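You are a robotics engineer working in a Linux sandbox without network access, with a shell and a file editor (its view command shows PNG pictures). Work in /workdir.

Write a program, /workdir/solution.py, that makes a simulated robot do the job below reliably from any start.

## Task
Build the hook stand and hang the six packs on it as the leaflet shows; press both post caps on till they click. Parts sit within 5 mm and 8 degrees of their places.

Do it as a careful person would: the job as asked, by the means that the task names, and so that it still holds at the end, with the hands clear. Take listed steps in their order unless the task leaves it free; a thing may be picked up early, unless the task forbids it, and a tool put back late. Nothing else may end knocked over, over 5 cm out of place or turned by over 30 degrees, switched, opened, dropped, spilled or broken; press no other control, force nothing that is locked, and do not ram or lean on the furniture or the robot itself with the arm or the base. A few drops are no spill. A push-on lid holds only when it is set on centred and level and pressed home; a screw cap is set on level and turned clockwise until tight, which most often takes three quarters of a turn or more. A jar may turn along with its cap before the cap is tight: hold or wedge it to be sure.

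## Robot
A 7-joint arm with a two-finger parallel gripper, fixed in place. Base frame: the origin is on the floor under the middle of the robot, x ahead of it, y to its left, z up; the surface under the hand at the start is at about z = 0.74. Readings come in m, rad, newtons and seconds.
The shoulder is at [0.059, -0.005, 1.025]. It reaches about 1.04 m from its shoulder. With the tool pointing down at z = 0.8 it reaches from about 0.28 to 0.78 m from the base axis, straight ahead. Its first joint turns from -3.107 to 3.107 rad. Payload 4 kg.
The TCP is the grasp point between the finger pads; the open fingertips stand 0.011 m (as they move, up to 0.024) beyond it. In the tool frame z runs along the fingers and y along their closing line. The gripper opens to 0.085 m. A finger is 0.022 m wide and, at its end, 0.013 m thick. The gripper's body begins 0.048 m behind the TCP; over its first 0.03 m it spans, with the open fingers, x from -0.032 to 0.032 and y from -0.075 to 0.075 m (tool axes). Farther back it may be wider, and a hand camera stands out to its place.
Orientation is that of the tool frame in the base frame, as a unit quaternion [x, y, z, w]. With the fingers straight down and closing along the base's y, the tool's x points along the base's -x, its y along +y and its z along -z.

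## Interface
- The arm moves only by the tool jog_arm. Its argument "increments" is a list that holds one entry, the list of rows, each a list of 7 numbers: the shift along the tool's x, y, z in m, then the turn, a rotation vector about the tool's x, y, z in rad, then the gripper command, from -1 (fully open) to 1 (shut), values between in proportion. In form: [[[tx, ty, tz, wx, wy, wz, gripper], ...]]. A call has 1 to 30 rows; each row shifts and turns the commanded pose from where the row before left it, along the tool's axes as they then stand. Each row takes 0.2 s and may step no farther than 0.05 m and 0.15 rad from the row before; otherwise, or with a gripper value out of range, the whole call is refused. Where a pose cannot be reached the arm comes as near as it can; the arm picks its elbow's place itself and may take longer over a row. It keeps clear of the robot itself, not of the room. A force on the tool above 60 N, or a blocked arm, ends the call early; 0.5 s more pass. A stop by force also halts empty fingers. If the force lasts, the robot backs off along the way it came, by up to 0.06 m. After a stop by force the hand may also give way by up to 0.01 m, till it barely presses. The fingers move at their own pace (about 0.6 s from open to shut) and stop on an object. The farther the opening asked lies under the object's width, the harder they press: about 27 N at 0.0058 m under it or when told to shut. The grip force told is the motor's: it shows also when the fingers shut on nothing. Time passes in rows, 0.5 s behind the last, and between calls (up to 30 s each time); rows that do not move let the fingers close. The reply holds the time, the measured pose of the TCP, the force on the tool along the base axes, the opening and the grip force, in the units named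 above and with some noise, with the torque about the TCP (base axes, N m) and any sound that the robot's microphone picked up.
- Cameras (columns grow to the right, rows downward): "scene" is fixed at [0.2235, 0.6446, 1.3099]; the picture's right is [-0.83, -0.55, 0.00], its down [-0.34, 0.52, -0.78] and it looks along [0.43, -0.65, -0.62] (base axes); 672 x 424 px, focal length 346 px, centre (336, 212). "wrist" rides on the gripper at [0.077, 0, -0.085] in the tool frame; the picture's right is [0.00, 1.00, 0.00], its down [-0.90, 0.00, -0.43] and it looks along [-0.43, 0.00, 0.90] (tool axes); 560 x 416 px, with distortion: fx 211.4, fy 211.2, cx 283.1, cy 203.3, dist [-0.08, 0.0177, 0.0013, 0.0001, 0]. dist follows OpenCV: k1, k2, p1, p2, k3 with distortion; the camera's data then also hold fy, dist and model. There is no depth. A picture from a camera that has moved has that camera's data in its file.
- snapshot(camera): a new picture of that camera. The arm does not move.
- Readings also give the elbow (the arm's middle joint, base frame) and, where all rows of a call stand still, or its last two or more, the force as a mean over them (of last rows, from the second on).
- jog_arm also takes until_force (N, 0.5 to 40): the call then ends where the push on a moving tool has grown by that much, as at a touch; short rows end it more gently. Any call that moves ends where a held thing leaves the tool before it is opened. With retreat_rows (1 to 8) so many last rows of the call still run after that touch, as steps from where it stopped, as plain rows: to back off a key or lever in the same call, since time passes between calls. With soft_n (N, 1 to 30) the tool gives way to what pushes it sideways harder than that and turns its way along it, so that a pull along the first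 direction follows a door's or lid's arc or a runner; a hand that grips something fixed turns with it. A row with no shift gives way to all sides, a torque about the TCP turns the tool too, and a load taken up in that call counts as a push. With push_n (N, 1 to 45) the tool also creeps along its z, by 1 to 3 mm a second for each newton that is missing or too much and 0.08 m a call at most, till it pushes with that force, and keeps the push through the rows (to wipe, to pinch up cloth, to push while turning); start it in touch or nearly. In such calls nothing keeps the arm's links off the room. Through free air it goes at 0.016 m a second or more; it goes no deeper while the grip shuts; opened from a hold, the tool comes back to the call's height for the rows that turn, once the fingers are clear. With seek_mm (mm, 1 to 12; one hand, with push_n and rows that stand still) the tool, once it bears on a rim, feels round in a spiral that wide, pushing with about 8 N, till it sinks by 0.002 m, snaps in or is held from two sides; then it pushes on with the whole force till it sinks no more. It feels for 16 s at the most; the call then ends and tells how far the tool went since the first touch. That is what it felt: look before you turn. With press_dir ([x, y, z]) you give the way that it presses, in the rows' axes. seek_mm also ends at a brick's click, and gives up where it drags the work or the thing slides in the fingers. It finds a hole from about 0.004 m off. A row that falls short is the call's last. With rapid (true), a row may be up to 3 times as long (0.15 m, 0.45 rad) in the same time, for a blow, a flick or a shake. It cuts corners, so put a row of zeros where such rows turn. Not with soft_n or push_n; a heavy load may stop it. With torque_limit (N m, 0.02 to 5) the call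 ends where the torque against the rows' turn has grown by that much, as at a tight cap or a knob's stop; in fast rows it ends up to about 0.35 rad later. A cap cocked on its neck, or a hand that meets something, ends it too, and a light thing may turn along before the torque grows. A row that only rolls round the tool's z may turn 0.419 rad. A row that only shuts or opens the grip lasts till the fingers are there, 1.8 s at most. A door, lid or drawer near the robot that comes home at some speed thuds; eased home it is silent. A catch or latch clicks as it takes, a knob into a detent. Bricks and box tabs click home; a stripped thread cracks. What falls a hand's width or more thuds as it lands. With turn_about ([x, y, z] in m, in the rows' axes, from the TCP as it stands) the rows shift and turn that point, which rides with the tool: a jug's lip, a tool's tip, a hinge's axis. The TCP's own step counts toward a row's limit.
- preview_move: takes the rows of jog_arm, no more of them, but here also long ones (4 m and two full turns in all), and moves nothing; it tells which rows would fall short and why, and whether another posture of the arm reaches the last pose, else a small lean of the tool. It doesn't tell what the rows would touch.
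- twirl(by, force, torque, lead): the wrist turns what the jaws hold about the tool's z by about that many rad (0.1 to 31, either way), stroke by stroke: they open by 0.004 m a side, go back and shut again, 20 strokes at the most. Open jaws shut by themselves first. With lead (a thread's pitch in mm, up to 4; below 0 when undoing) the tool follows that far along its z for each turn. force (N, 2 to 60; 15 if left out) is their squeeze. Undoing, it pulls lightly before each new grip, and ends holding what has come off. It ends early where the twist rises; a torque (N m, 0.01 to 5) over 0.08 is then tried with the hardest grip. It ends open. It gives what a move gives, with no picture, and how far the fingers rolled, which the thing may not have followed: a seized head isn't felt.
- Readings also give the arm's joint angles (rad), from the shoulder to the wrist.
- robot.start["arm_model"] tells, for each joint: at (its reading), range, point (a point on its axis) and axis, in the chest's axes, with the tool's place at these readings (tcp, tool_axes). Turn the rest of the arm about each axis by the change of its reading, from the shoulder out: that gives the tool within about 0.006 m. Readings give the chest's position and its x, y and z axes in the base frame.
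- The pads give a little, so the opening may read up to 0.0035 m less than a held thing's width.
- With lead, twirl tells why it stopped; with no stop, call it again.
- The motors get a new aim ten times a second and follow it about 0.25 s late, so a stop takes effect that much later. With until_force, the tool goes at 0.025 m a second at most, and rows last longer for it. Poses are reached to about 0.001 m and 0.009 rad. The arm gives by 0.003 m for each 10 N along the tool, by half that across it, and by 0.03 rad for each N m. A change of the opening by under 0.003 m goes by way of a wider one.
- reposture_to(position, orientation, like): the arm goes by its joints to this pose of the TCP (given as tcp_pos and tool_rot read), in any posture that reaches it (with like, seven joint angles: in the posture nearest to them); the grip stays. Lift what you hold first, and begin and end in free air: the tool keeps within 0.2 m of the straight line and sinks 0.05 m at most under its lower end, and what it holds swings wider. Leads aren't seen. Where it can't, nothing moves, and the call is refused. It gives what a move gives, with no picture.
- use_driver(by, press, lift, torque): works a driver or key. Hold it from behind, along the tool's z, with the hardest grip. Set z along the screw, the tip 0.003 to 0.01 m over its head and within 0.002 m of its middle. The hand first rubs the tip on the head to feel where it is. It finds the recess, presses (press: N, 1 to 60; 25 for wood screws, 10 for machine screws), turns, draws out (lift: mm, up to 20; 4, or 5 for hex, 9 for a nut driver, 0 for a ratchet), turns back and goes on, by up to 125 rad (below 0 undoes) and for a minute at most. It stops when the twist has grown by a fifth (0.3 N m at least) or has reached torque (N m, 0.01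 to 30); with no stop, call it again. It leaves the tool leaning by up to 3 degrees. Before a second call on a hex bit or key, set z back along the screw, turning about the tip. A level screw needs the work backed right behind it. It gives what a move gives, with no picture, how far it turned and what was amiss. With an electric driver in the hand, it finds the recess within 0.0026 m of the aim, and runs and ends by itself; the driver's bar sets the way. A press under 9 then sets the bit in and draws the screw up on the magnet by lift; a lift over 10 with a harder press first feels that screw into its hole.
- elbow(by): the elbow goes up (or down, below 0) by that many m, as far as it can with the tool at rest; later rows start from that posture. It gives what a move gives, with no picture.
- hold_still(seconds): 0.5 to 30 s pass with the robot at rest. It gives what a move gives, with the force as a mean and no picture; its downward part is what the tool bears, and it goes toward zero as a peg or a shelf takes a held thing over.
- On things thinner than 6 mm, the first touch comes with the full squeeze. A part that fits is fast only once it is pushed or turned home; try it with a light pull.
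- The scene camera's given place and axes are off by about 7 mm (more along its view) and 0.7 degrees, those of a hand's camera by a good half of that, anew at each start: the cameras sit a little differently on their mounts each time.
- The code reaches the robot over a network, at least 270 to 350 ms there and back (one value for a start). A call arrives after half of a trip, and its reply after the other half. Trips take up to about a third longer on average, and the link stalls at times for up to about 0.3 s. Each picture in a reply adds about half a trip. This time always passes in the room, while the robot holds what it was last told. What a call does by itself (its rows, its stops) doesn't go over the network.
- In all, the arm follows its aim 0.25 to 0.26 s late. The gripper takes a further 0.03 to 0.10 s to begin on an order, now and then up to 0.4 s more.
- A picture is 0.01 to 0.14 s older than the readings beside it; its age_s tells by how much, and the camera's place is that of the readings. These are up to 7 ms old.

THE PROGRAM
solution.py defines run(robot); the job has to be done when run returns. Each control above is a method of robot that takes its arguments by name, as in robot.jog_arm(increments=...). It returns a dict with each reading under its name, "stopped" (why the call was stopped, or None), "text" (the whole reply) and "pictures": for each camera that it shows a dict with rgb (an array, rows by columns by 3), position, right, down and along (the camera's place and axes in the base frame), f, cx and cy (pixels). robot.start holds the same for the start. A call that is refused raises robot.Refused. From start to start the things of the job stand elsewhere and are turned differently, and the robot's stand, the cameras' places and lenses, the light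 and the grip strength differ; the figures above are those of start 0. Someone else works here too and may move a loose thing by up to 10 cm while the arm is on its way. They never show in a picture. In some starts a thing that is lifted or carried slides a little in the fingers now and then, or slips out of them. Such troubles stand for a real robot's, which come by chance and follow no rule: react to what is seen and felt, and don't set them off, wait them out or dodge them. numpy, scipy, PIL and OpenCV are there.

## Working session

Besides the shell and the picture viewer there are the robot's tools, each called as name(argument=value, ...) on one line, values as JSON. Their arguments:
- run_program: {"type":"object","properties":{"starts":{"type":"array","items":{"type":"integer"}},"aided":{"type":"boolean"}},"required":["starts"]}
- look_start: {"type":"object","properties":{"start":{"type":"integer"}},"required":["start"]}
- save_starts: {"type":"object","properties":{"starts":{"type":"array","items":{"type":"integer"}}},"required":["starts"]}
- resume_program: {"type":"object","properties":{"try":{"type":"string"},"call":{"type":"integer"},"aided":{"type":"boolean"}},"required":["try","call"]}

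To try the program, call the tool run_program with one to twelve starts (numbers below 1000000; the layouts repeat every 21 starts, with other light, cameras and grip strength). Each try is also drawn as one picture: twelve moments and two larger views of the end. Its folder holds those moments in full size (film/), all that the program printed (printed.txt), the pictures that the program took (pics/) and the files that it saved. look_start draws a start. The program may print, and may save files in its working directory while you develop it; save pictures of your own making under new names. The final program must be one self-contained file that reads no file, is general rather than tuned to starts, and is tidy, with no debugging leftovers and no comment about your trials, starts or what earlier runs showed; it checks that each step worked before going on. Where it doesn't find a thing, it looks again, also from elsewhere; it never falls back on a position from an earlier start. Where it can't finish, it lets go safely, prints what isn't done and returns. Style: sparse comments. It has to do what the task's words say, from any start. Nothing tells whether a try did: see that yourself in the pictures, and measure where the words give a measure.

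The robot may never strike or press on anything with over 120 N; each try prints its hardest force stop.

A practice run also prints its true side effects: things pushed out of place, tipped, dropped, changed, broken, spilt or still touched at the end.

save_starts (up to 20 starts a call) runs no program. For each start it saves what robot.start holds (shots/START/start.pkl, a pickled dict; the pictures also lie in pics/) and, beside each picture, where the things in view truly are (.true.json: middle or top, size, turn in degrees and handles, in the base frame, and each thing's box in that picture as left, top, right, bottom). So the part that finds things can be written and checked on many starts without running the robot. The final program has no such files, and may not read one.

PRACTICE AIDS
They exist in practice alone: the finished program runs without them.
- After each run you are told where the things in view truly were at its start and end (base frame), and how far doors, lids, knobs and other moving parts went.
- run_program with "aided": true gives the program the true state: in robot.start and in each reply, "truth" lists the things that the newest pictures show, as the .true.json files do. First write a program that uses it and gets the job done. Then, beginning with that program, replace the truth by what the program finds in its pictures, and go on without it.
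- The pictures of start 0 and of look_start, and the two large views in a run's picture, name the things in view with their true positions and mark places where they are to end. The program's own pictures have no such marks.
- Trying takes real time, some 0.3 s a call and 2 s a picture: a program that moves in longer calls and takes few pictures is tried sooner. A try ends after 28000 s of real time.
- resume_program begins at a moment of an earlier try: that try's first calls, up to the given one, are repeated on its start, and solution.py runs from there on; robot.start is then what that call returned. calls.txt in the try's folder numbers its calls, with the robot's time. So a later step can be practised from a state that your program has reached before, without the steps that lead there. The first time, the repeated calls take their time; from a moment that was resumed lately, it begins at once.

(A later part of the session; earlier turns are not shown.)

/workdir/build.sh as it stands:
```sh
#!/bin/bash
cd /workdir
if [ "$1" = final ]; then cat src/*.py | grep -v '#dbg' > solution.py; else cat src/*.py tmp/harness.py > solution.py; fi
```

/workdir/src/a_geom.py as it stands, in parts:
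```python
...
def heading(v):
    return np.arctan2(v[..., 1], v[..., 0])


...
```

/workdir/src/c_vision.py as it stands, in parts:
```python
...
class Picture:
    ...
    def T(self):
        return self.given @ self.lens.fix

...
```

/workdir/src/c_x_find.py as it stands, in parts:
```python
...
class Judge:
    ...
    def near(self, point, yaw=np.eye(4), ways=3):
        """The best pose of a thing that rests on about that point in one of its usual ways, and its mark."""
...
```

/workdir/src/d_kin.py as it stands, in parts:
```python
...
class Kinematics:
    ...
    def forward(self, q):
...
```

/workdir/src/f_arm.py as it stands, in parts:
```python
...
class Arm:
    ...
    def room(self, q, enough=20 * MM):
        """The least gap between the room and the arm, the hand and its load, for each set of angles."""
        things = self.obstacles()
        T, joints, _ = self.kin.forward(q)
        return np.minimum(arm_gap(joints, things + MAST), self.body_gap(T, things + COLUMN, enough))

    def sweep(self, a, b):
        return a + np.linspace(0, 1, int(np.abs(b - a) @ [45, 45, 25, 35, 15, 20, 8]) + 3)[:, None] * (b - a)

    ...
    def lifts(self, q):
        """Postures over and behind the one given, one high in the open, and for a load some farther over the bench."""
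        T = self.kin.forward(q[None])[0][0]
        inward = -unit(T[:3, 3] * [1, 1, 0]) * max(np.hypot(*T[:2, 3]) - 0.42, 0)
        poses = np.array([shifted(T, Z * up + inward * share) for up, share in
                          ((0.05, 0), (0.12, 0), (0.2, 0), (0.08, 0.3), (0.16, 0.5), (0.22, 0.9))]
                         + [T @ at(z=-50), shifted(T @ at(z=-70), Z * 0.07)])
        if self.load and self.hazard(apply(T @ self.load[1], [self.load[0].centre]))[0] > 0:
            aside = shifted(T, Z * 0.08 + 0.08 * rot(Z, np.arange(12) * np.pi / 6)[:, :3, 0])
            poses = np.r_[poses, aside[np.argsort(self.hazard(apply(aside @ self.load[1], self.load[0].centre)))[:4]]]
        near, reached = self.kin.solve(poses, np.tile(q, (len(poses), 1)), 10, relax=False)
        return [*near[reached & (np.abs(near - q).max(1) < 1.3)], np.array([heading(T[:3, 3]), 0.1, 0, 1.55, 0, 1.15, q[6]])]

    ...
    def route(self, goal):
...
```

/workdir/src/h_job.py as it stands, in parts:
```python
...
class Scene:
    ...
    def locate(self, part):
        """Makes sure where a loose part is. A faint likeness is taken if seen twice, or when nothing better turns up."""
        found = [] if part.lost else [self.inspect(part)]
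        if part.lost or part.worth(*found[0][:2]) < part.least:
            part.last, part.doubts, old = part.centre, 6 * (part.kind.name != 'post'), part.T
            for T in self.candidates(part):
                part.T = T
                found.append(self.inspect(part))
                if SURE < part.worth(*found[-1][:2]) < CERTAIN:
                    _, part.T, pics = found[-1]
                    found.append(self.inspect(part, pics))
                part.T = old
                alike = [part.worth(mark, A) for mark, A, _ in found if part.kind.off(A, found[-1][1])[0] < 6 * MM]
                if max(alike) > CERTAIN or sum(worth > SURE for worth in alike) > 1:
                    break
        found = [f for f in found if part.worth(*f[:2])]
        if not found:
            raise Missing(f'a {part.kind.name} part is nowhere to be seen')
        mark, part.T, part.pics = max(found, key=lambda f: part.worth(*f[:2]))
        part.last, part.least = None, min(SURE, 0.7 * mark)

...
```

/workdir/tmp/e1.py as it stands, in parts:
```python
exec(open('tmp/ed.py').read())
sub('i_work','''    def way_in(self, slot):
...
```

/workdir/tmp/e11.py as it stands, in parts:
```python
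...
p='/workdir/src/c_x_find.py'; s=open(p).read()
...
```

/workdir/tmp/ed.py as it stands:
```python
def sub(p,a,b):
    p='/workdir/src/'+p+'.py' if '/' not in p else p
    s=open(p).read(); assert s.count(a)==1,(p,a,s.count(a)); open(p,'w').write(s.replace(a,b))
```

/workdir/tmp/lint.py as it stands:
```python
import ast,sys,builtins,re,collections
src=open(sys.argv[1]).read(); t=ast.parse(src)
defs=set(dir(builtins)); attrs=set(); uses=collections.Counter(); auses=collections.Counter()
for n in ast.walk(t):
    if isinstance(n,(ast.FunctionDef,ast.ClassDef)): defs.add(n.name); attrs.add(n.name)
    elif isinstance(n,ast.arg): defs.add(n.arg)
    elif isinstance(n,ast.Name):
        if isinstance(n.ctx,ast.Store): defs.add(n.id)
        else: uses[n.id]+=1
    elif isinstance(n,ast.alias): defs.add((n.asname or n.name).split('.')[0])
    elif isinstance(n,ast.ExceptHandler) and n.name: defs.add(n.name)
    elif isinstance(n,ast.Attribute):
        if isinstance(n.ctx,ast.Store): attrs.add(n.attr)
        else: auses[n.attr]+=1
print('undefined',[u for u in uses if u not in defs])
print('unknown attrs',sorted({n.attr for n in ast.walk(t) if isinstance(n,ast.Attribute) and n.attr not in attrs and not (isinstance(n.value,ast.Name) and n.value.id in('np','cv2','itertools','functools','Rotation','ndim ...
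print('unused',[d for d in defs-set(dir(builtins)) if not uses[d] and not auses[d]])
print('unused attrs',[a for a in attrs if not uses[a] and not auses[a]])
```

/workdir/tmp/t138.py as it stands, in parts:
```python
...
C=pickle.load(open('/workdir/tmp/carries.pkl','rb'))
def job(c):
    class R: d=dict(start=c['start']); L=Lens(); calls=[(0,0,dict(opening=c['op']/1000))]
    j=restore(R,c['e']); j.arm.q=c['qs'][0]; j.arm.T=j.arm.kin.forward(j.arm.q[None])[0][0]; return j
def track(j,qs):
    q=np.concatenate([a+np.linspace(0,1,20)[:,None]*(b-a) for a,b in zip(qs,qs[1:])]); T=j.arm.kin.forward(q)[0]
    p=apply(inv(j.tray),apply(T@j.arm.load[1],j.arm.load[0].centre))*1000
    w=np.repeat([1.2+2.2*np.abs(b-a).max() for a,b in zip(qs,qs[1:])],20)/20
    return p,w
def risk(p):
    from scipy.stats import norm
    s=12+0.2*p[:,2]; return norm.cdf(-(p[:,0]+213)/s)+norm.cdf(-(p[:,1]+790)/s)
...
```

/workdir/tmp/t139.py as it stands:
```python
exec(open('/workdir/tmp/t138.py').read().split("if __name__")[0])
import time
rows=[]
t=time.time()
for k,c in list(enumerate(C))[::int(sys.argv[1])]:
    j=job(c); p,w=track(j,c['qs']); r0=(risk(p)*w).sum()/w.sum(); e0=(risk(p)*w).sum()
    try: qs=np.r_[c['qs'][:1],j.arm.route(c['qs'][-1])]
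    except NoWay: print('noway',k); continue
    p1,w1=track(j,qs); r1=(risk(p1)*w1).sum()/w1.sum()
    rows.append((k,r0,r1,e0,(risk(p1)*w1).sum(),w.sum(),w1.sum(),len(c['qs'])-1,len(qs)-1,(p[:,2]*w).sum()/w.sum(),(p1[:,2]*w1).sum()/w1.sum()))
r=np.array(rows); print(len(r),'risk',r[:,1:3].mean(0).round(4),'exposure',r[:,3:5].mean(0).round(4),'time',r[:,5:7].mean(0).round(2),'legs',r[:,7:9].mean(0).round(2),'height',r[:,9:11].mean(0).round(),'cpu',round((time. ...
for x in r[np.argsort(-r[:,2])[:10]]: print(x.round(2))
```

```bash
cd /workdir; export OMP_NUM_THREADS=1 OPENBLAS_NUM_THREADS=1; cat > tmp/t140.py <<'E'
exec(open('/workdir/tmp/t138.py').read().split("if __name__")[0])
for k in map(int,sys.argv[1:]):
    c=C[k]; j=job(c); qs=np.r_[c['qs'][:1],j.arm.route(c['qs'][-1])]; p,w=track(j,qs)
    print(k,j.held.kind.name,c['run'],round((risk(p)*w).sum(),2))
    for i in range(len(qs)-1): print('   ',[tuple(p[i*20+m].round().astype(int).tolist()) for m in (0,6,13,19)],(qs[i+1]-qs[i]).round(1))
E
python3 tmp/t140.py 300 405 111 9 105 3 393
```

```text
300 hook 028_start208 0.52
    [(-106, -10, 76), (-112, -43, 187), (-139, -102, 294), (-175, -164, 361)] [-0.2 -0.9 -0.3  0.5  0.2 -0.   0. ]
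    [(-175, -164, 361), (-94, -164, 331), (-4, -188, 278), (63, -229, 220)] [-0.4  0.7  0.  -0.7 -0.   0.3  0.4]
405 green 028_start213 0.82
    [(40, -23, 63), (13, -34, 119), (-26, -51, 178), (-65, -67, 223)] [ 0.  -0.4  0.   0.3  0.   0.1 -0. ]
    [(-65, -67, 223), (-91, -155, 174), (-124, -221, 221), (-160, -282, 317)] [-1.9  0.3 -1.2  0.7 -0.4 -0.2  3.8]
    [(-160, -282, 317), (-149, -300, 255), (-148, -300, 172), (-160, -281, 97)] [ 0.2  0.5  0.3  0.   0.2 -0.3  0.3]
111 orange 027_start201 0.25
    [(-158, -336, 95), (-152, -336, 130), (-152, -336, 174), (-158, -336, 215)] [-0.  -0.2 -0.  -0.2 -0.   0.5  0. ]
    [(-158, -336, 215), (-110, -332, 196), (-56, -333, 165), (-12, -339, 131)] [-0.1  0.4  0.  -0.3 -0.  -0.2 -0.2]
9 hook 027_start195 0.82
    [(79, -735, 50), (68, -732, 62), (55, -728, 74), (45, -724, 85)] [-0.  -0.1  0.   0.1  0.1  0.   0. ]
    [(45, -724, 85), (68, -602, 198), (-36, -581, 260), (-152, -698, 354)] [-0.1 -0.6 -0.3 -0.5  2.2  0.6 -0. ]
    [(-152, -698, 354), (-112, -609, 349), (-81, -496, 347), (-70, -397, 349)] [ 0.6  0.   0.   0.   0.   0.  -1.4]
    [(-70, -397, 349), (-67, -411, 313), (-53, -422, 296), (-33, -414, 299)] [ 0.5  0.6  0.  -0.4  0.7  0.5 -0. ]
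    [(-33, -414, 299), (-7, -406, 276), (22, -399, 247), (44, -393, 219)] [-0.   0.3  0.  -0.3 -0.  -0.   0. ]
105 hook 027_start201 0.41
    [(-186, 71, 63), (-154, 88, 161), (-130, 84, 281), (-124, 61, 383)] [-0.1 -0.5  0.1 -0.2 -0.1  0.3  0. ]
    [(-124, 61, 383), (29, -51, 333), (81, -224, 268), (77, -317, 220)] [-0.9  0.4  0.  -0.2 -0.   0.1 -3.5]
3 cap 027_start195 0.28
    [(-195, -683, 55), (-169, -693, 77), (-140, -700, 106), (-118, -704, 134)] [ 0.1 -0.   0.  -0.3 -0.   0.3 -0.1]
    [(-118, -704, 134), (-35, -564, 230), (-34, -380, 347), (-113, -249, 445)] [ 1.  -0.3 -0.1 -0.6  0.   0.9 -0.9]
    [(-113, -249, 445), (-38, -224, 390), (40, -201, 308), (95, -187, 225)] [-0.   0.6  0.  -0.3  0.  -0.3  0. ]
393 cap 028_start213 0.19
    [(-85, -381, 55), (-44, -326, 167), (-56, -259, 318), (-118, -216, 447)] [ 0.4 -0.3 -0.1 -0.8  0.   1.2  0.1]
    [(-118, -216, 447), (-44, -205, 390), (33, -195, 308), (87, -190, 227)] [-0.   0.5  0.  -0.2  0.  -0.3  0. ]
```

```bash
cd /workdir; export OMP_NUM_THREADS=1 OPENBLAS_NUM_THREADS=1; cp src/f_arm.py tmp/f_arm_a.py; python3 - <<'E'
exec(open('tmp/ed.py').read())
sub('f_arm','''        return [*near[reached & (np.abs(near - q).max(1) < 1.3)], np.array([heading(T[:3, 3]), 0.1, 0, 1.55, 0, 1.15, q[6]])]''','''        high = [np.array([heading(T[:3, 3]), lean, 0, 1.65 - lean, 0, 1.15, q[6]]) for lean in (0.1, 0.45)[:1 + bool(self.load)]]
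        return [*near[reached & (np.abs(near - q).max(1) < 1.3)], *high]''')
E
timeout 500 python3 tmp/t139.py 3;  python3 tmp/t140.py 300 393
```

```text
137 risk [0.014 0.007] exposure [0.111 0.06 ] time [7.38 7.28] legs [2.68 2.69] height [222. 216.] cpu 0.6
[300.     0.09   0.09   0.53   0.52   5.8    5.8    2.     2.   265.92 265.75]
[405.     0.06   0.06   0.86   0.82  15.21  14.04   4.     3.   205.13 205.56]
[111.     0.     0.06   0.03   0.25   7.21   4.39   3.     2.   235.43 165.27]
[  9.     0.05   0.05   0.84   0.82  17.38  16.28   6.     5.   259.01 261.64]
[177.     0.09   0.04   0.75   0.37   7.93   8.26   3.     3.   197.45 243.9 ]
[  3.     0.11   0.04   0.9    0.28   7.86   7.88   3.     3.   263.4  257.63]
[378.     0.03   0.03   0.56   0.5   16.27  15.31   5.     4.   263.36 248.82]
[393.     0.03   0.03   0.19   0.19   6.18   6.18   2.     2.   283.66 283.91]
[  6.     0.04   0.03   0.44   0.36  12.01  11.91   3.     3.   244.4  209.37]
[192.     0.04   0.03   0.28   0.2    7.39   7.26   3.     3.   263.1  261.25]
300 hook 028_start208 0.52
    [(-106, -10, 76), (-112, -43, 187), (-139, -102, 294), (-175, -164, 361)] [-0.2 -0.9 -0.3  0.5  0.2 -0.   0. ]
    [(-175, -164, 361), (-94, -164, 331), (-4, -188, 278), (63, -229, 220)] [-0.4  0.7  0.  -0.7 -0.   0.3  0.4]
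393 cap 028_start213 0.19
    [(-85, -381, 55), (-44, -326, 167), (-56, -259, 318), (-118, -216, 447)] [ 0.4 -0.3 -0.1 -0.8  0.   1.2  0.1]
    [(-118, -216, 447), (-44, -205, 390), (33, -195, 308), (87, -190, 227)] [-0.   0.5  0.  -0.2  0.  -0.3  0. ]
```

```bash
cd /workdir; export OMP_NUM_THREADS=1 OPENBLAS_NUM_THREADS=1; cp tmp/f_arm_a.py src/f_arm.py; python3 - <<'E'
exec(open('tmp/ed.py').read())
sub('h_job',"f'a {part.kind.name} part is nowhere to be seen'","f'a part ({part.kind.name}) is nowhere to be seen'")
E
cat > tmp/t141.py <<'E'
exec(open('/workdir/tmp/t138.py').read().split("if __name__")[0])
rows=[]
for k,c in list(enumerate(C))[1::2]:
    j=job(c)
    try: qs=np.r_[c['qs'][:1],j.arm.route(c['qs'][-1])]
    except NoWay: print('noway',k); continue
    out=[]
    for Q in (c['qs'],qs):
        q=np.concatenate([j.arm.sweep(a,b) for a,b in zip(Q,Q[1:])]); T=j.arm.kin.forward(q)[0]; r=j.arm.room(q,0.05)*1000
        far=np.minimum(np.linalg.norm(T[:,:3,3]-T[0,:3,3],axis=1),np.linalg.norm(T[:,:3,3]-T[-1,:3,3],axis=1))
        p,w=track(j,Q)
        out+=[r.min(),r[far>0.04].min() if (far>0.04).any() else 50,(risk(p)*w).sum()]
    rows.append(out)
r=np.array(rows); print(len(r)); print('mean',r.mean(0)); print('p5',np.percentile(r,5,axis=0)); print('min',r.min(0))
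E
timeout 500 python3 tmp/t141.py
```

```text
205
mean [15.217 26.253  0.116 15.303 25.945  0.056]
p5 [ 9.902 11.634  0.    10.213 10.949  0.   ]
min [ 2.027  6.062  0.     2.027 10.206  0.   ]
```

```bash
cd /workdir; ./build.sh final; python3 tmp/lint.py solution.py; cp solution.py tmp/final_v3.py; diff tmp/final_v2.py tmp/final_v3.py
```

```text
undefined []
unknown attrs ['Refused', 'add', 'all', 'any', 'append', 'argmax', 'argmin', 'as_matrix', 'as_quat', 'as_rotvec', 'astype', 'cache_clear', 'choice', 'default_rng', 'detect', 'equations', 'get', 'hold_still', 'index', 'items', 'jog_arm', 'join', 'max', 'mean', 'min', 'multivariate_normal', 'ndim', 'neighbors', 'norm', 'normal', 'outer', 'prod', 'reduce', 'reduceat', 'reposture_to', 'reshape', 'round', 'shape', 'simplices', 'snapshot', 'split', 'start', 'sum', 'tolist', 'uniform', 'values', 'var']
unused ['run', '_']
unused attrs ['run']
1303c1303
<         """Postures over and behind the one given, and one high in the open."""
---
>         """Postures over and behind the one given, one high in the open, and for a load some farther over the bench."""
1308a1309,1311
>         if self.load and self.hazard(apply(T @ self.load[1], [self.load[0].centre]))[0] > 0:
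>             aside = shifted(T, Z * 0.08 + 0.08 * rot(Z, np.arange(12) * np.pi / 6)[:, :3, 0])
>             poses = np.r_[poses, aside[np.argsort(self.hazard(apply(aside @ self.load[1], self.load[0].centre)))[:4]]]
1805c1808
<             raise Missing(f'a {part.kind.name} part is nowhere to be seen')
---
>             raise Missing(f'a part ({part.kind.name}) is nowhere to be seen')
```

run_program(starts=[226,227,228,229,230,231,232,233,234,235,236,237])

```text
start 226: the program ran to its end; ended at 1576 s after 713 calls; force stops 0; side effects: none; picture: runs/030_start226/film.png
truly, at the start (base frame, m): hook stand base middle [0.473, 0.077, 0.763], turned -92.0 degrees; notched bar middle [0.433, -0.146, 0.763], turned -3.0 degrees; stand post middle [0.466, -0.28, 0.845], turned -93.0 degrees; stand post middle [0.546, -0.284, 0.845], turned -93.0 degrees; display hook middle [0.488, 0.459, 0.765], turned 180.0 degrees; rim block pack middle [0.324, 0.058, 0.789], turned 170.0 degrees; rim block pack middle [0.439, 0.453, 0.797], turned -82.0 degrees; display hook middle [0.61, 0.43, 0.758], turned -1.0 degrees; drain powder pack middle [0.258, 0.41, 0.789], turned 87.0 degrees; drain powder pack middle [0.285, 0.595, 0.789], turned 176.0 degrees; display hook middle [0.619, 0.217, 0.746], turned 93.0 degrees; camphor tablet pack middle [0.346, 0.195, 0.789], turned 25.0 degrees; camphor tablet pack middle [0.34, 0.116, 0.789], turned 132.0 degrees; header sign middle [0.429, -0.211, 0.801], turned -3.0 degrees; post cap middle [0.717, -0.265, 0.75], turned -20.0 degrees; post cap middle [0.294, -0.055, 0.75], turned -143.0 degrees
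truly, at the end (base frame, m): hook stand base middle [0.473, 0.077, 0.763], turned -92.0 degrees; notched bar middle [0.509, 0.075, 0.912], turned 88.0 degrees; stand post middle [0.516, 0.203, 0.845], turned 10.0 degrees; stand post middle [0.506, -0.053, 0.845], turned -82.0 degrees; display hook middle [0.464, 0.158, 0.916], turned -92.0 degrees; rim block pack middle [0.449, 0.158, 0.863], turned 88.0 degrees; rim block pack middle [0.484, 0.157, 0.865], turned -93.0 degrees; display hook middle [0.461, 0.078, 0.916], turned -92.0 degrees; drain powder pack middle [0.481, 0.077, 0.865], turned 88.0 degrees; drain powder pack middle [0.446, 0.079, 0.863], turned 88.0 degrees; display hook middle [0.458, -0.003, 0.916], turned -92.0 degrees; camphor tablet pack middle [0.476, -0.004, 0.865], turned 88.0 degrees; camphor tablet pack middle [0.442, -0.002, 0.863], turned -93.0 degrees; header sign middle [0.507, 0.075, 0.948], turned 88.0 degrees; post cap middle [0.514, 0.203, 0.941], turned 1.0 degrees; post cap middle [0.504, -0.053, 0.941], turned 169.0 degrees

start 227: the program ran to its end; ended at 1696 s after 790 calls; force stops 0; side effects: none; picture: runs/030_start227/film.png
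truly, at the start (base frame, m): hook stand base middle [0.286, 0.402, 0.763], turned -134.0 degrees; notched bar middle [0.516, 0.24, 0.763], turned 45.0 degrees; stand post middle [0.638, 0.175, 0.845], turned -45.0 degrees; stand post middle [0.694, 0.232, 0.845], turned -45.0 degrees; display hook middle [0.112, 0.694, 0.766], turned 108.0 degrees; rim block pack middle [0.158, 0.616, 0.797], turned 98.0 degrees; rim block pack middle [0.306, 0.744, 0.781], turned 128.0 degrees; display hook middle [-0.011, 0.642, 0.758], turned 137.0 degrees; drain powder pack middle [0.213, 0.483, 0.789], turned -149.0 degrees; drain powder pack middle [0.213, 0.664, 0.797], turned -128.0 degrees; display hook middle [0.172, 0.572, 0.755], turned -93.0 degrees; camphor tablet pack middle [0.032, 0.457, 0.789], turned 171.0 degrees; camphor tablet pack middle [0.367, 0.313, 0.789], turned -106.0 degrees; header sign middle [0.562, 0.194, 0.801], turned 45.0 degrees; post cap middle [0.348, 0.176, 0.75], turned 131.0 degrees; post cap middle [0.778, 0.256, 0.75], turned -172.0 degrees
truly, at the end (base frame, m): hook stand base middle [0.286, 0.402, 0.763], turned -134.0 degrees; notched bar middle [0.312, 0.378, 0.912], turned 46.0 degrees; stand post middle [0.225, 0.284, 0.845], turned -58.0 degrees; stand post middle [0.403, 0.468, 0.845], turned -16.0 degrees; display hook middle [0.333, 0.469, 0.916], turned -134.0 degrees; rim block pack middle [0.347, 0.456, 0.865], turned 46.0 degrees; rim block pack middle [0.323, 0.479, 0.863], turned -134.0 degrees; display hook middle [0.277, 0.41, 0.916], turned -134.0 degrees; drain powder pack middle [0.29, 0.398, 0.865], turned 46.0 degrees; drain powder pack middle [0.266, 0.421, 0.863], turned -134.0 degrees; display hook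 middle [0.222, 0.353, 0.916], turned -134.0 degrees; camphor tablet pack middle [0.211, 0.364, 0.863], turned 46.0 degrees; camphor tablet pack middle [0.236, 0.339, 0.865], turned 46.0 degrees; header sign middle [0.31, 0.379, 0.948], turned 46.0 degrees; post cap middle [0.223, 0.286, 0.941], turned -178.0 degrees; post cap middle [0.4, 0.471, 0.941], turned -153.0 degrees
Setback at 686 s: the arm found no way.

start 228: the program ran to its end; ended at 2047 s after 887 calls; force stops 0; side effects: none; picture: runs/030_start228/film.png
truly, at the start (base frame, m): hook stand base middle [0.47, 0.136, 0.763], turned -92.0 degrees; notched bar middle [0.49, -0.049, 0.755], turned 0.0 degrees; stand post middle [0.475, -0.227, 0.845], turned -90.0 degrees; stand post middle [0.555, -0.227, 0.845], turned -90.0 degrees; display hook middle [0.398, 0.523, 0.752], turned 59.0 degrees; rim block pack middle [0.728, 0.508, 0.789], turned -92.0 degrees; rim block pack middle [0.244, 0.335, 0.793], turned -22.0 degrees; display hook middle [0.387, 0.352, 0.773], turned -49.0 degrees; drain powder pack middle [0.529, 0.393, 0.797], turned -3.0 degrees; drain powder pack middle [0.342, 0.195, 0.789], turned 50.0 degrees; display hook middle [0.603, 0.164, 0.758], turned 1.0 degrees; camphor tablet pack middle [0.309, 0.606, 0.756], turned -30.0 degrees; camphor tablet pack middle [0.274, 0.239, 0.789], turned 143.0 degrees; header sign middle [0.435, -0.16, 0.801], turned 0.0 degrees; post cap middle [0.265, 0.054, 0.75], turned 77.0 degrees; post cap middle [0.483, -0.124, 0.758], turned 122.0 degrees
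truly, at the end (base frame, m): hook stand base middle [0.47, 0.136, 0.763], turned -92.0 degrees; notched bar middle [0.506, 0.134, 0.912], turned 88.0 degrees; stand post middle [0.504, 0.007, 0.845], turned -80.0 degrees; stand post middle [0.513, 0.262, 0.845], turned -2.0 degrees; display hook middle [0.455, 0.055, 0.916], turned -92.0 degrees; rim block pack middle [0.446, 0.216, 0.863], turned -92.0 degrees; rim block pack middle [0.479, 0.215, 0.865], turned 88.0 degrees; display hook middle [0.46, 0.216, 0.916], turned -92.0 degrees; drain powder pack middle [0.477, 0.136, 0.865], turned -91.0 degrees; drain powder pack middle [0.441, 0.138, 0.863], turned -92.0 degrees; display hook middle [0.458, 0.137, 0.916], turned -92.0 degrees; camphor tablet pack middle [0.44, 0.056, 0.863], turned -92.0 degrees; camphor tablet pack middle [0.472, 0.054, 0.865], turned 88.0 degrees; header sign middle [0.503, 0.135, 0.948], turned 88.0 degrees; post cap middle [0.502, 0.007, 0.941], turned 4.0 degrees; post cap middle [0.509, 0.262, 0.941], turned -168.0 degrees
Setback at 811 s: the part left the fingers.

start 229: the program ran to its end; ended at 5543 s after 2270 calls; force stops 0; side effects: none; picture: runs/030_start229/film.png
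truly, at the start (base frame, m): hook stand base middle [0.546, 0.219, 0.763], turned -96.0 degrees; notched bar middle [0.491, 0.003, 0.763], turned -2.0 degrees; stand post middle [0.525, -0.13, 0.845], turned -92.0 degrees; stand post middle [0.605, -0.133, 0.845], turned -92.0 degrees; display hook middle [0.664, 0.645, 0.75], turned -111.0 degrees; rim block pack middle [0.476, 0.57, 0.797], turned 80.0 degrees; rim block pack middle [0.327, 0.715, 0.789], turned -7.0 degrees; display hook middle [0.381, 0.525, 0.772], turned -95.0 degrees; drain powder pack middle [0.476, 0.465, 0.797], turned 16.0 degrees; drain powder pack middle [0.403, 0.289, 0.789], turned -105.0 degrees; display hook middle [0.734, 0.525, 0.758], turned 65.0 degrees; camphor tablet pack middle [0.328, 0.329, 0.789], turned -117.0 degrees; camphor tablet pack middle [0.639, 0.418, 0.797], turned 110.0 degrees; header sign middle [0.488, -0.061, 0.801], turned -2.0 degrees; post cap middle [0.315, 0.112, 0.75], turned -175.0 degrees; post cap middle [0.378, -0.209, 0.75], turned 177.0 degrees
truly, at the end (base frame, m): hook stand base middle [0.546, 0.219, 0.763], turned -96.0 degrees; notched bar middle [0.582, 0.216, 0.912], turned -96.0 degrees; stand post middle [0.572, 0.088, 0.845], turned -75.0 degrees; stand post middle [0.597, 0.343, 0.845], turned -83.0 degrees; display hook middle [0.527, 0.142, 0.916], turned -96.0 degrees; rim block pack middle [0.561, 0.298, 0.865], turned 85.0 degrees; rim block pack middle [0.527, 0.301, 0.863], turned -95.0 degrees; display hook middle [0.543, 0.3, 0.916], turned -96.0 degrees; drain powder pack middle [0.52, 0.223, 0.863], turned -96.0 degrees; drain powder pack middle [0.553, 0.219, 0.865], turned -96.0 degrees; display hook middle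 [0.535, 0.221, 0.916], turned -96.0 degrees; camphor tablet pack middle [0.545, 0.14, 0.865], turned -96.0 degrees; camphor tablet pack middle [0.513, 0.144, 0.863], turned 84.0 degrees; header sign middle [0.58, 0.215, 0.948], turned 84.0 degrees; post cap middle [0.569, 0.088, 0.941], turned -119.0 degrees; post cap middle [0.595, 0.343, 0.941], turned -113.0 degrees
Setback at 340 s: the part is not held as it should be.
Setback at 965 s: the fingers did not get hold of the part.
Setback at 1038 s: the fingers did not get hold of the part.
Setback at 2879 s: the fingers did not get hold of the part.
Setback at 3700 s: the fingers did not get hold of the part.
Setback at 4983 s: the part left the fingers.

start 230: the program ran to its end; ended at 1550 s after 715 calls; force stops 0; side effects: none; picture: runs/030_start230/film.png
truly, at the start (base frame, m): hook stand base middle [0.506, 0.128, 0.763], turned -99.0 degrees; notched bar middle [0.43, -0.098, 0.763], turned -3.0 degrees; stand post middle [0.463, -0.232, 0.845], turned -93.0 degrees; stand post middle [0.543, -0.236, 0.845], turned -93.0 degrees; display hook middle [0.309, 0.342, 0.772], turned -179.0 degrees; rim block pack middle [0.256, 0.442, 0.794], turned -180.0 degrees; rim block pack middle [0.449, 0.385, 0.797], turned 70.0 degrees; display hook middle [0.626, 0.451, 0.758], turned -6.0 degrees; drain powder pack middle [0.336, 0.129, 0.789], turned 49.0 degrees; drain powder pack middle [0.261, 0.261, 0.789], turned 122.0 degrees; display hook middle [0.488, 0.46, 0.766], turned 86.0 degrees; camphor tablet pack middle [0.296, 0.609, 0.789], turned 110.0 degrees; camphor tablet pack middle [0.334, 0.252, 0.789], turned 25.0 degrees; header sign middle [0.426, -0.163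, 0.801], turned -3.0 degrees; post cap middle [0.622, -0.182, 0.75], turned 11.0 degrees; post cap middle [0.6, -0.271, 0.751], turned 99.0 degrees
truly, at the end (base frame, m): hook stand base middle [0.506, 0.128, 0.763], turned -99.0 degrees; notched bar middle [0.541, 0.123, 0.912], turned 82.0 degrees; stand post middle [0.525, -0.004, 0.845], turned -56.0 degrees; stand post middle [0.562, 0.249, 0.845], turned -9.0 degrees; display hook middle [0.482, 0.051, 0.916], turned -98.0 degrees; rim block pack middle [0.491, 0.21, 0.863], turned 81.0 degrees; rim block pack middle [0.524, 0.205, 0.865], turned 82.0 degrees; display hook middle [0.494, 0.13, 0.916], turned -98.0 degrees; drain powder pack middle [0.479, 0.132, 0.863], turned 81.0 degrees; drain powder pack middle [0.512, 0.127, 0.865], turned 82.0 degrees; display hook middle [0.505, 0.208, 0.916], turned -98.0 degrees; camphor tablet pack middle [0.501, 0.048, 0.865], turned 82.0 degrees; camphor tablet pack middle [0.468, 0.054, 0.863], turned -99.0 degrees; header sign middle [0.539, 0.123, 0.948], turned 82.0 degrees; post cap middle [0.559, 0.25, 0.941], turned 52.0 degrees; post cap middle [0.523, -0.004, 0.941], turned 155.0 degrees

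start 231: the program ran to its end; ended at 1664 s after 741 calls; force stops 0; side effects: none; picture: runs/030_start231/film.png
truly, at the start (base frame, m): hook stand base middle [0.509, 0.039, 0.763], turned 177.0 degrees; notched bar middle [0.465, -0.153, 0.763], turned -1.0 degrees; stand post middle [0.502, -0.286, 0.845], turned -91.0 degrees; stand post middle [0.582, -0.288, 0.845], turned -91.0 degrees; display hook middle [0.726, 0.488, 0.758], turned 107.0 degrees; rim block pack middle [0.685, 0.266, 0.78], turned 92.0 degrees; rim block pack middle [0.418, 0.171, 0.789], turned 119.0 degrees; display hook middle [0.495, 0.479, 0.765], turned -158.0 degrees; drain powder pack middle [0.559, 0.205, 0.789], turned 77.0 degrees; drain powder pack middle [0.496, 0.189, 0.789], turned -137.0 degrees; display hook middle [0.534, 0.321, 0.766], turned -112.0 degrees; camphor tablet pack middle [0.349, 0.203, 0.789], turned 110.0 degrees; camphor tablet pack middle [0.76, 0.315, 0.789], turned -140.0 degrees; header sign middle [0.463, -0.218, 0.801], turned -1.0 degrees; post cap middle [0.614, -0.306, 0.758], turned 6.0 degrees; post cap middle [0.385, -0.079, 0.75], turned 172.0 degrees
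truly, at the end (base frame, m): hook stand base middle [0.509, 0.039, 0.763], turned 177.0 degrees; notched bar middle [0.508, 0.003, 0.912], turned -3.0 degrees; stand post middle [0.38, 0.007, 0.845], turned -18.0 degrees; stand post middle [0.635, -0.005, 0.845], turned -75.0 degrees; display hook middle [0.43, 0.054, 0.916], turned 177.0 degrees; rim block pack middle [0.59, 0.064, 0.863], turned -2.0 degrees; rim block pack middle [0.589, 0.03, 0.865], turned 177.0 degrees; display hook middle [0.59, 0.047, 0.916], turned 177.0 degrees; drain powder pack middle [0.512, 0.067, 0.863], turned -2.0 degrees; drain powder pack middle [0.51, 0.032, 0.865], turned 178.0 degrees; display hook middle [0.511, 0.051, 0.916], turned 177.0 degrees; camphor tablet pack middle [0.43, 0.036, 0.865], turned 177.0 degrees; camphor tablet pack middle [0.431, 0.07, 0.863], turned 178.0 degrees; header sign middle [0.508, 0.005, 0.948], turned -2.0 degrees; post cap middle [0.636, -0.003, 0.941], turned 57.0 degrees; post cap middle [0.38, 0.009, 0.941], turned -155.0 degrees

start 232: the program ran to its end; ended at 1898 s after 848 calls; force stops 0; side effects: none; picture: runs/030_start232/film.png
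truly, at the start (base frame, m): hook stand base middle [0.52, 0.111, 0.763], turned -93.0 degrees; notched bar middle [0.494, -0.103, 0.763], turned -3.0 degrees; stand post middle [0.526, -0.237, 0.845], turned -93.0 degrees; stand post middle [0.606, -0.242, 0.845], turned -93.0 degrees; display hook middle [0.271, 0.396, 0.746], turned -99.0 degrees; rim block pack middle [0.452, 0.296, 0.789], turned 180.0 degrees; rim block pack middle [0.461, 0.47, 0.797], turned 96.0 degrees; display hook middle [0.631, 0.268, 0.761], turned -176.0 degrees; drain powder pack middle [0.33, 0.086, 0.789], turned -111.0 degrees; drain powder pack middle [0.333, 0.195, 0.789], turned 154.0 degrees; display hook middle [0.636, 0.553, 0.761], turned 110.0 degrees; camphor tablet pack middle [0.42, 0.576, 0.789], turned -24.0 degrees; camphor tablet pack middle [0.306, 0.556, 0.789], turned 80.0 degrees; header sign middle [0.49, -0.168, 0.801], turned -3.0 degrees; post cap middle [0.39, 0.019, 0.75], turned 179.0 degrees; post cap middle [0.346, -0.32, 0.75], turned 168.0 degrees
truly, at the end (base frame, m): hook stand base middle [0.52, 0.111, 0.763], turned -93.0 degrees; notched bar middle [0.555, 0.109, 0.912], turned 87.0 degrees; stand post middle [0.565, 0.237, 0.845], turned -79.0 degrees; stand post middle [0.55, -0.019, 0.845], turned -67.0 degrees; display hook middle [0.512, 0.191, 0.916], turned -93.0 degrees; rim block pack middle [0.496, 0.193, 0.863], turned 86.0 degrees; rim block pack middle [0.53, 0.191, 0.865], turned 87.0 degrees; display hook middle [0.503, 0.032, 0.916], turned -93.0 degrees; drain powder pack middle [0.492, 0.113, 0.863], turned -93.0 degrees; drain powder pack middle [0.526, 0.11, 0.865], turned 87.0 degrees; display hook middle [0.507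, 0.111, 0.916], turned -93.0 degrees; camphor tablet pack middle [0.488, 0.033, 0.863], turned 87.0 degrees; camphor tablet pack middle [0.519, 0.031, 0.865], turned 87.0 degrees; header sign middle [0.553, 0.108, 0.948], turned 87.0 degrees; post cap middle [0.547, -0.019, 0.941], turned -151.0 degrees; post cap middle [0.563, 0.237, 0.941], turned -84.0 degrees
Setback at 662 s: the part left the fingers.
Setback at 1575 s: the part cannot be put there as it is held.

start 233: the program ran to its end; ended at 1468 s after 686 calls; force stops 0; side effects: none; picture: runs/030_start233/film.png
truly, at the start (base frame, m): hook stand base middle [0.55, 0.07, 0.763], turned -95.0 degrees; notched bar middle [0.307, -0.247, 0.755], turned -87.0 degrees; stand post middle [0.525, -0.277, 0.845], turned -90.0 degrees; stand post middle [0.605, -0.277, 0.845], turned -90.0 degrees; display hook middle [0.398, 0.357, 0.772], turned -139.0 degrees; rim block pack middle [0.355, 0.02, 0.789], turned 73.0 degrees; rim block pack middle [0.4, 0.486, 0.797], turned -90.0 degrees; display hook middle [0.706, 0.402, 0.746], turned 132.0 degrees; drain powder pack middle [0.327, 0.112, 0.789], turned 132.0 degrees; drain powder pack middle [0.315, 0.251, 0.789], turned 147.0 degrees; display hook middle [0.48, 0.331, 0.766], turned -174.0 degrees; camphor tablet pack middle [0.308, 0.415, 0.789], turned -85.0 degrees; camphor tablet pack middle [0.396, 0.191, 0.789], turned 78.0 degrees; header sign middle [0.485, -0.21, 0.801], turned 0.0 degrees; post cap middle [0.672, -0.334, 0.75], turned -31.0 degrees; post cap middle [0.528, -0.358, 0.75], turned 116.0 degrees
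truly, at the end (base frame, m): hook stand base middle [0.55, 0.07, 0.763], turned -95.0 degrees; notched bar middle [0.586, 0.066, 0.912], turned -95.0 degrees; stand post middle [0.577, -0.061, 0.845], turned -50.0 degrees; stand post middle [0.6, 0.194, 0.845], turned -61.0 degrees; display hook middle [0.538, 0.07, 0.916], turned -95.0 degrees; rim block pack middle [0.531, 0.152, 0.863], turned 86.0 degrees; rim block pack middle [0.564, 0.15, 0.865], turned -95.0 degrees; display hook middle [0.531, -0.009, 0.916], turned -95.0 degrees; drain powder pack middle [0.524, 0.072, 0.863], turned 86.0 degrees; drain powder pack middle [0.557, 0.069, 0.865], turned 85.0 degrees; display hook middle [0.545, 0.151, 0.916], turned -95.0 degrees; camphor tablet pack middle [0.55, -0.01, 0.865], turned -95.0 degrees; camphor tablet pack middle [0.515, -0.007, 0.863], turned 85.0 degrees; header sign middle [0.583, 0.067, 0.948], turned 85.0 degrees; post cap middle [0.575, -0.061, 0.941], turned -54.0 degrees; post cap middle [0.597, 0.194, 0.941], turned -151.0 degrees

start 234: the program ran to its end; ended at 1696 s after 809 calls; force stops 0; side effects: none; picture: runs/030_start234/film.png
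truly, at the start (base frame, m): hook stand base middle [0.412, 0.436, 0.763], turned -41.0 degrees; notched bar middle [0.742, 0.158, 0.755], turned 47.0 degrees; stand post middle [0.638, 0.175, 0.845], turned -45.0 degrees; stand post middle [0.694, 0.232, 0.845], turned -45.0 degrees; display hook middle [0.276, 0.799, 0.758], turned 68.0 degrees; rim block pack middle [0.317, 0.66, 0.797], turned 131.0 degrees; rim block pack middle [0.123, 0.603, 0.797], turned 136.0 degrees; drain powder pack middle [0.291, 0.301, 0.789], turned 31.0 degrees; drain powder pack middle [0.198, 0.545, 0.797], turned -32.0 degrees; display hook middle [0.24, 0.367, 0.758], turned 35.0 degrees; camphor tablet pack middle [0.033, 0.675, 0.794], turned 143.0 degrees; camphor tablet pack middle [0.301, 0.526, 0.759], turned -148.0 degrees; header sign middle [0.562, 0.194, 0.801], turned 45.0 degrees; post cap middle [0.429, 0.076, 0.75], turned 11.0 degrees; post cap middle [0.383, 0.298, 0.75], turned 37.0 degrees; post board middle [0.566, 0.191, 0.757], turned -45.0 degrees
truly, at the end (base frame, m): hook stand base middle [0.412, 0.436, 0.763], turned -41.0 degrees; notched bar middle [0.436, 0.463, 0.912], turned 139.0 degrees; stand post middle [0.534, 0.38, 0.845], turned -24.0 degrees; stand post middle [0.342, 0.549, 0.845], turned -22.0 degrees; display hook middle [0.464, 0.375, 0.916], turned -41.0 degrees; rim block pack middle [0.356, 0.494, 0.865], turned 139.0 degrees; rim block pack middle [0.335, 0.47, 0.863], turned 138.0 degrees; display hook middle [0.344, 0.481, 0.916], turned -41.0 degrees; drain powder pack middle [0.394, 0.416, 0.863], turned -41.0 degrees; drain powder pack middle [0.416, 0.442, 0.865], turned -41.0 degrees; display hook middle [0.404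, 0.428, 0.916], turned -41.0 degrees; camphor tablet pack middle [0.477, 0.388, 0.865], turned 139.0 degrees; camphor tablet pack middle [0.454, 0.363, 0.863], turned -41.0 degrees; header sign middle [0.436, 0.461, 0.948], turned 139.0 degrees; post cap middle [0.532, 0.379, 0.941], turned -68.0 degrees; post cap middle [0.34, 0.548, 0.941], turned -12.0 degrees
Setback at 488 s: the part has moved.
Setback at 1404 s: the part cannot be put there as it is held.

start 235: the program ran to its end; ended at 1512 s after 700 calls; force stops 0; side effects: none; picture: runs/030_start235/film.png
truly, at the start (base frame, m): hook stand base middle [0.53, 0.125, 0.763], turned -90.0 degrees; notched bar middle [0.494, -0.101, 0.763], turned 1.0 degrees; stand post middle [0.536, -0.233, 0.845], turned -89.0 degrees; stand post middle [0.616, -0.232, 0.845], turned -89.0 degrees; display hook middle [0.522, 0.355, 0.766], turned -99.0 degrees; rim block pack middle [0.479, 0.54, 0.797], turned 32.0 degrees; rim block pack middle [0.633, 0.541, 0.797], turned -99.0 degrees; display hook middle [0.461, 0.449, 0.766], turned 175.0 degrees; drain powder pack middle [0.305, 0.357, 0.794], turned 180.0 degrees; drain powder pack middle [0.741, 0.43, 0.789], turned -88.0 degrees; display hook middle [0.627, 0.177, 0.758], turned 0.0 degrees; camphor tablet pack middle [0.364, 0.241, 0.789], turned 17.0 degrees; camphor tablet pack middle [0.343, 0.574, 0.789], turned 176.0 degrees; header sign middle [0.495, -0.166, 0.801], turned 1.0 degrees; post cap middle [0.389, 0.117, 0.75], turned 109.0 degrees; post cap middle [0.418, -0.012, 0.75], turned 9.0 degrees
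truly, at the end (base frame, m): hook stand base middle [0.53, 0.125, 0.763], turned -90.0 degrees; notched bar middle [0.564, 0.125, 0.912], turned 90.0 degrees; stand post middle [0.567, 0.253, 0.845], turned 0.0 degrees; stand post middle [0.567, -0.003, 0.845], turned -60.0 degrees; display hook middle [0.516, 0.205, 0.916], turned -90.0 degrees; rim block pack middle [0.534, 0.205, 0.865], turned -90.0 degrees; rim block pack middle [0.501, 0.206, 0.862], turned -90.0 degrees; display hook middle [0.516, 0.045, 0.916], turned -90.0 degrees; drain powder pack middle [0.534, 0.124, 0.865], turned 90.0 degrees; drain powder pack middle [0.5, 0.125, 0.862], turned -90.0 degrees; display hook middle [0.516, 0.124, 0.916], turned -90.0 degrees; camphor tablet pack middle [0.502, 0.045, 0.862], turned -90.0 degrees; camphor tablet pack middle [0.536, 0.045, 0.865], turned 90.0 degrees; header sign middle [0.562, 0.126, 0.948], turned 90.0 degrees; post cap middle [0.563, 0.253, 0.941], turned 123.0 degrees; post cap middle [0.563, -0.003, 0.941], turned 4.0 degrees

start 236: the program ran to its end; ended at 1596 s after 747 calls; force stops 0; side effects: none; picture: runs/030_start236/film.png
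truly, at the start (base frame, m): hook stand base middle [0.328, 0.421, 0.763], turned -137.0 degrees; notched bar middle [0.461, 0.368, 0.755], turned 51.0 degrees; stand post middle [0.631, 0.218, 0.845], turned -51.0 degrees; stand post middle [0.693, 0.269, 0.845], turned -51.0 degrees; display hook middle [0.132, 0.865, 0.758], turned 135.0 degrees; rim block pack middle [0.192, 0.499, 0.789], turned -144.0 degrees; rim block pack middle [0.179, 0.636, 0.797], turned -6.0 degrees; display hook middle [0.467, 0.587, 0.758], turned 76.0 degrees; drain powder pack middle [0.244, 0.552, 0.789], turned 28.0 degrees; drain powder pack middle [0.324, 0.864, 0.789], turned 106.0 degrees; display hook middle [0.109, 0.702, 0.766], turned 27.0 degrees; camphor tablet pack middle [0.127, 0.465, 0.789], turned 25.0 degrees; camphor tablet pack middle [0.212, 0.69, 0.797], turned -61.0 degrees; header sign middle [0.558, 0.245, 0.801], turned 39.0 degrees; post cap middle [0.634, 0.4, 0.758], turned 164.0 degrees; post cap middle [0.491, 0.28, 0.758], turned -10.0 degrees
truly, at the end (base frame, m): hook stand base middle [0.328, 0.421, 0.763], turned -137.0 degrees; notched bar middle [0.353, 0.395, 0.912], turned 43.0 degrees; stand post middle [0.447, 0.482, 0.845], turned 0.0 degrees; stand post middle [0.261, 0.306, 0.845], turned -66.0 degrees; display hook middle [0.261, 0.375, 0.916], turned -137.0 degrees; rim block pack middle [0.367, 0.496, 0.863], turned -136.0 degrees; rim block pack middle [0.391, 0.471, 0.865], turned -137.0 degrees; display hook middle [0.378, 0.484, 0.916], turned -137.0 degrees; drain powder pack middle [0.333, 0.418, 0.865], turned 43.0 degrees; drain powder pack middle [0.309, 0.442, 0.863], turned -137.0 degrees; display hook middle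 [0.321, 0.431, 0.916], turned -137.0 degrees; camphor tablet pack middle [0.25, 0.387, 0.863], turned 44.0 degrees; camphor tablet pack middle [0.273, 0.363, 0.865], turned -137.0 degrees; header sign middle [0.351, 0.397, 0.948], turned 43.0 degrees; post cap middle [0.26, 0.307, 0.941], turned -124.0 degrees; post cap middle [0.446, 0.483, 0.941], turned 23.0 degrees

start 237: the program ran to its end; ended at 1666 s after 776 calls; force stops 0; side effects: none; picture: runs/030_start237/film.png
truly, at the start (base frame, m): hook stand base middle [0.377, 0.461, 0.763], turned -46.0 degrees; notched bar middle [0.481, 0.276, 0.763], turned 45.0 degrees; stand post middle [0.602, 0.211, 0.845], turned -45.0 degrees; stand post middle [0.659, 0.267, 0.845], turned -45.0 degrees; display hook middle [0.101, 0.739, 0.766], turned 91.0 degrees; rim block pack middle [0.235, 0.617, 0.797], turned -101.0 degrees; rim block pack middle [0.192, 0.685, 0.797], turned -68.0 degrees; display hook middle [0.202, 0.816, 0.75], turned -56.0 degrees; drain powder pack middle [0.271, 0.29, 0.789], turned 129.0 degrees; drain powder pack middle [0.261, 0.391, 0.789], turned 88.0 degrees; display hook middle [0.54, 0.461, 0.758], turned 57.0 degrees; camphor tablet pack middle [0.163, 0.363, 0.789], turned 53.0 degrees; camphor tablet pack middle [0.12, 0.433, 0.789], turned 14.0 degrees; header sign middle [0.527, 0.23, 0.801], turned 45.0 degrees; post cap middle [0.46, 0.021, 0.75], turned -128.0 degrees; post board middle [0.53, 0.226, 0.757], turned -45.0 degrees
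truly, at the end (base frame, m): hook stand base middle [0.377, 0.461, 0.763], turned -46.0 degrees; notched bar middle [0.403, 0.485, 0.912], turned 134.0 degrees; stand post middle [0.493, 0.395, 0.845], turned -16.0 degrees; stand post middle [0.315, 0.579, 0.845], turned 30.0 degrees; display hook middle [0.313, 0.51, 0.916], turned -46.0 degrees; rim block pack middle [0.302, 0.5, 0.863], turned 134.0 degrees; rim block pack middle [0.326, 0.522, 0.865], turned -46.0 degrees; display hook middle [0.423, 0.395, 0.916], turned -46.0 degrees; drain powder pack middle [0.357, 0.441, 0.863], turned 134.0 degrees; drain powder pack middle [0.381, 0.464, 0.865], turned 134.0 degrees; display hook middle [0.368, 0.452, 0.916], turned -46.0 degrees; camphor tablet pack middle [0.437, 0.408, 0.865], turned -46.0 degrees; camphor tablet pack middle [0.412, 0.385, 0.863], turned -46.0 degrees; header sign middle [0.4, 0.485, 0.948], turned 134.0 degrees; post cap middle [0.314, 0.578, 0.941], turned 40.0 degrees; post cap middle [0.491, 0.393, 0.941], turned -120.0 degrees
```

```bash
cd /workdir; ls runs/030_start229/pics | wc -l; ls runs/030_start229/pics | tail -3; cat tmp/pc.py
```

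```text
1020
993_wrist.png
997_wrist.json
997_wrist.png
import sys,glob,os,cv2,numpy as np
run=sys.argv[1]; a,b=int(sys.argv[2]),int(sys.argv[3])
snaps=[int(l.split()[0]) for l in open(f'runs/{run}/calls.txt') if l.strip().endswith('snapshot')]
fs=sorted(glob.glob(f'runs/{run}/pics/*_wrist.png'),key=lambda f:int(os.path.basename(f).split('_')[0]))
fs=fs[len(fs)-len(snaps):] if len(fs)>=len(snaps) else fs
print(len(snaps),len(fs))
ims=[]
for k,f in zip(snaps,fs):
    if a<=k<=b:
        im=cv2.imread(f)[20:340,80:480].copy(); cv2.putText(im,str(k),(5,20),0,.7,(255,0,255),2); ims.append(im)
ims+=[ims[0]*0]*(-len(ims)%4)
cv2.imwrite('tmp/a.png',np.vstack([np.hstack(ims[i:i+4]) for i in range(0,len(ims),4)]))
```

View /workdir/runs/030_start229/film.png

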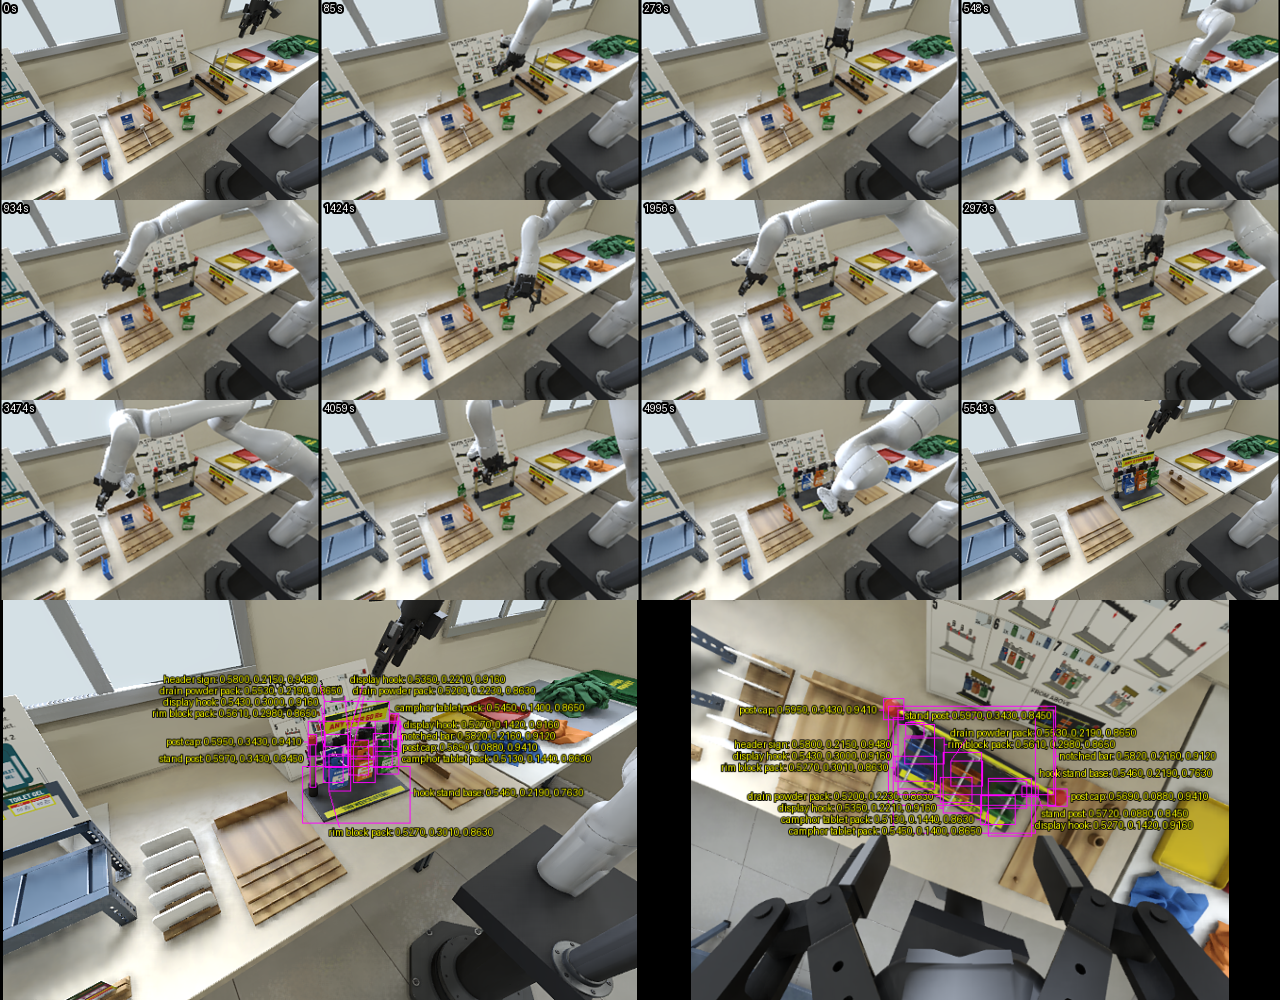

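```bash
cd /workdir; awk '$2>900 && $2<1110 && $4=="snapshot"{printf "%s:%s ",$1,$2}' runs/030_start229/calls.txt; echo; python3 tmp/pc.py 030_start229 395 470
```

```text
406:900.1 415:919.1 418:926.6 422:934.6 426:942.3 431:954.6 444:974.2 447:980.6 450:987.1 453:994.6 457:1005.5 461:1013.9 466:1026.6 479:1048.6 482:1055.0 485:1061.5 488:1069.8 492:1080.5 496:1089.0 499:1096.4 502:1103.3 505:1108.9 
508 508
```

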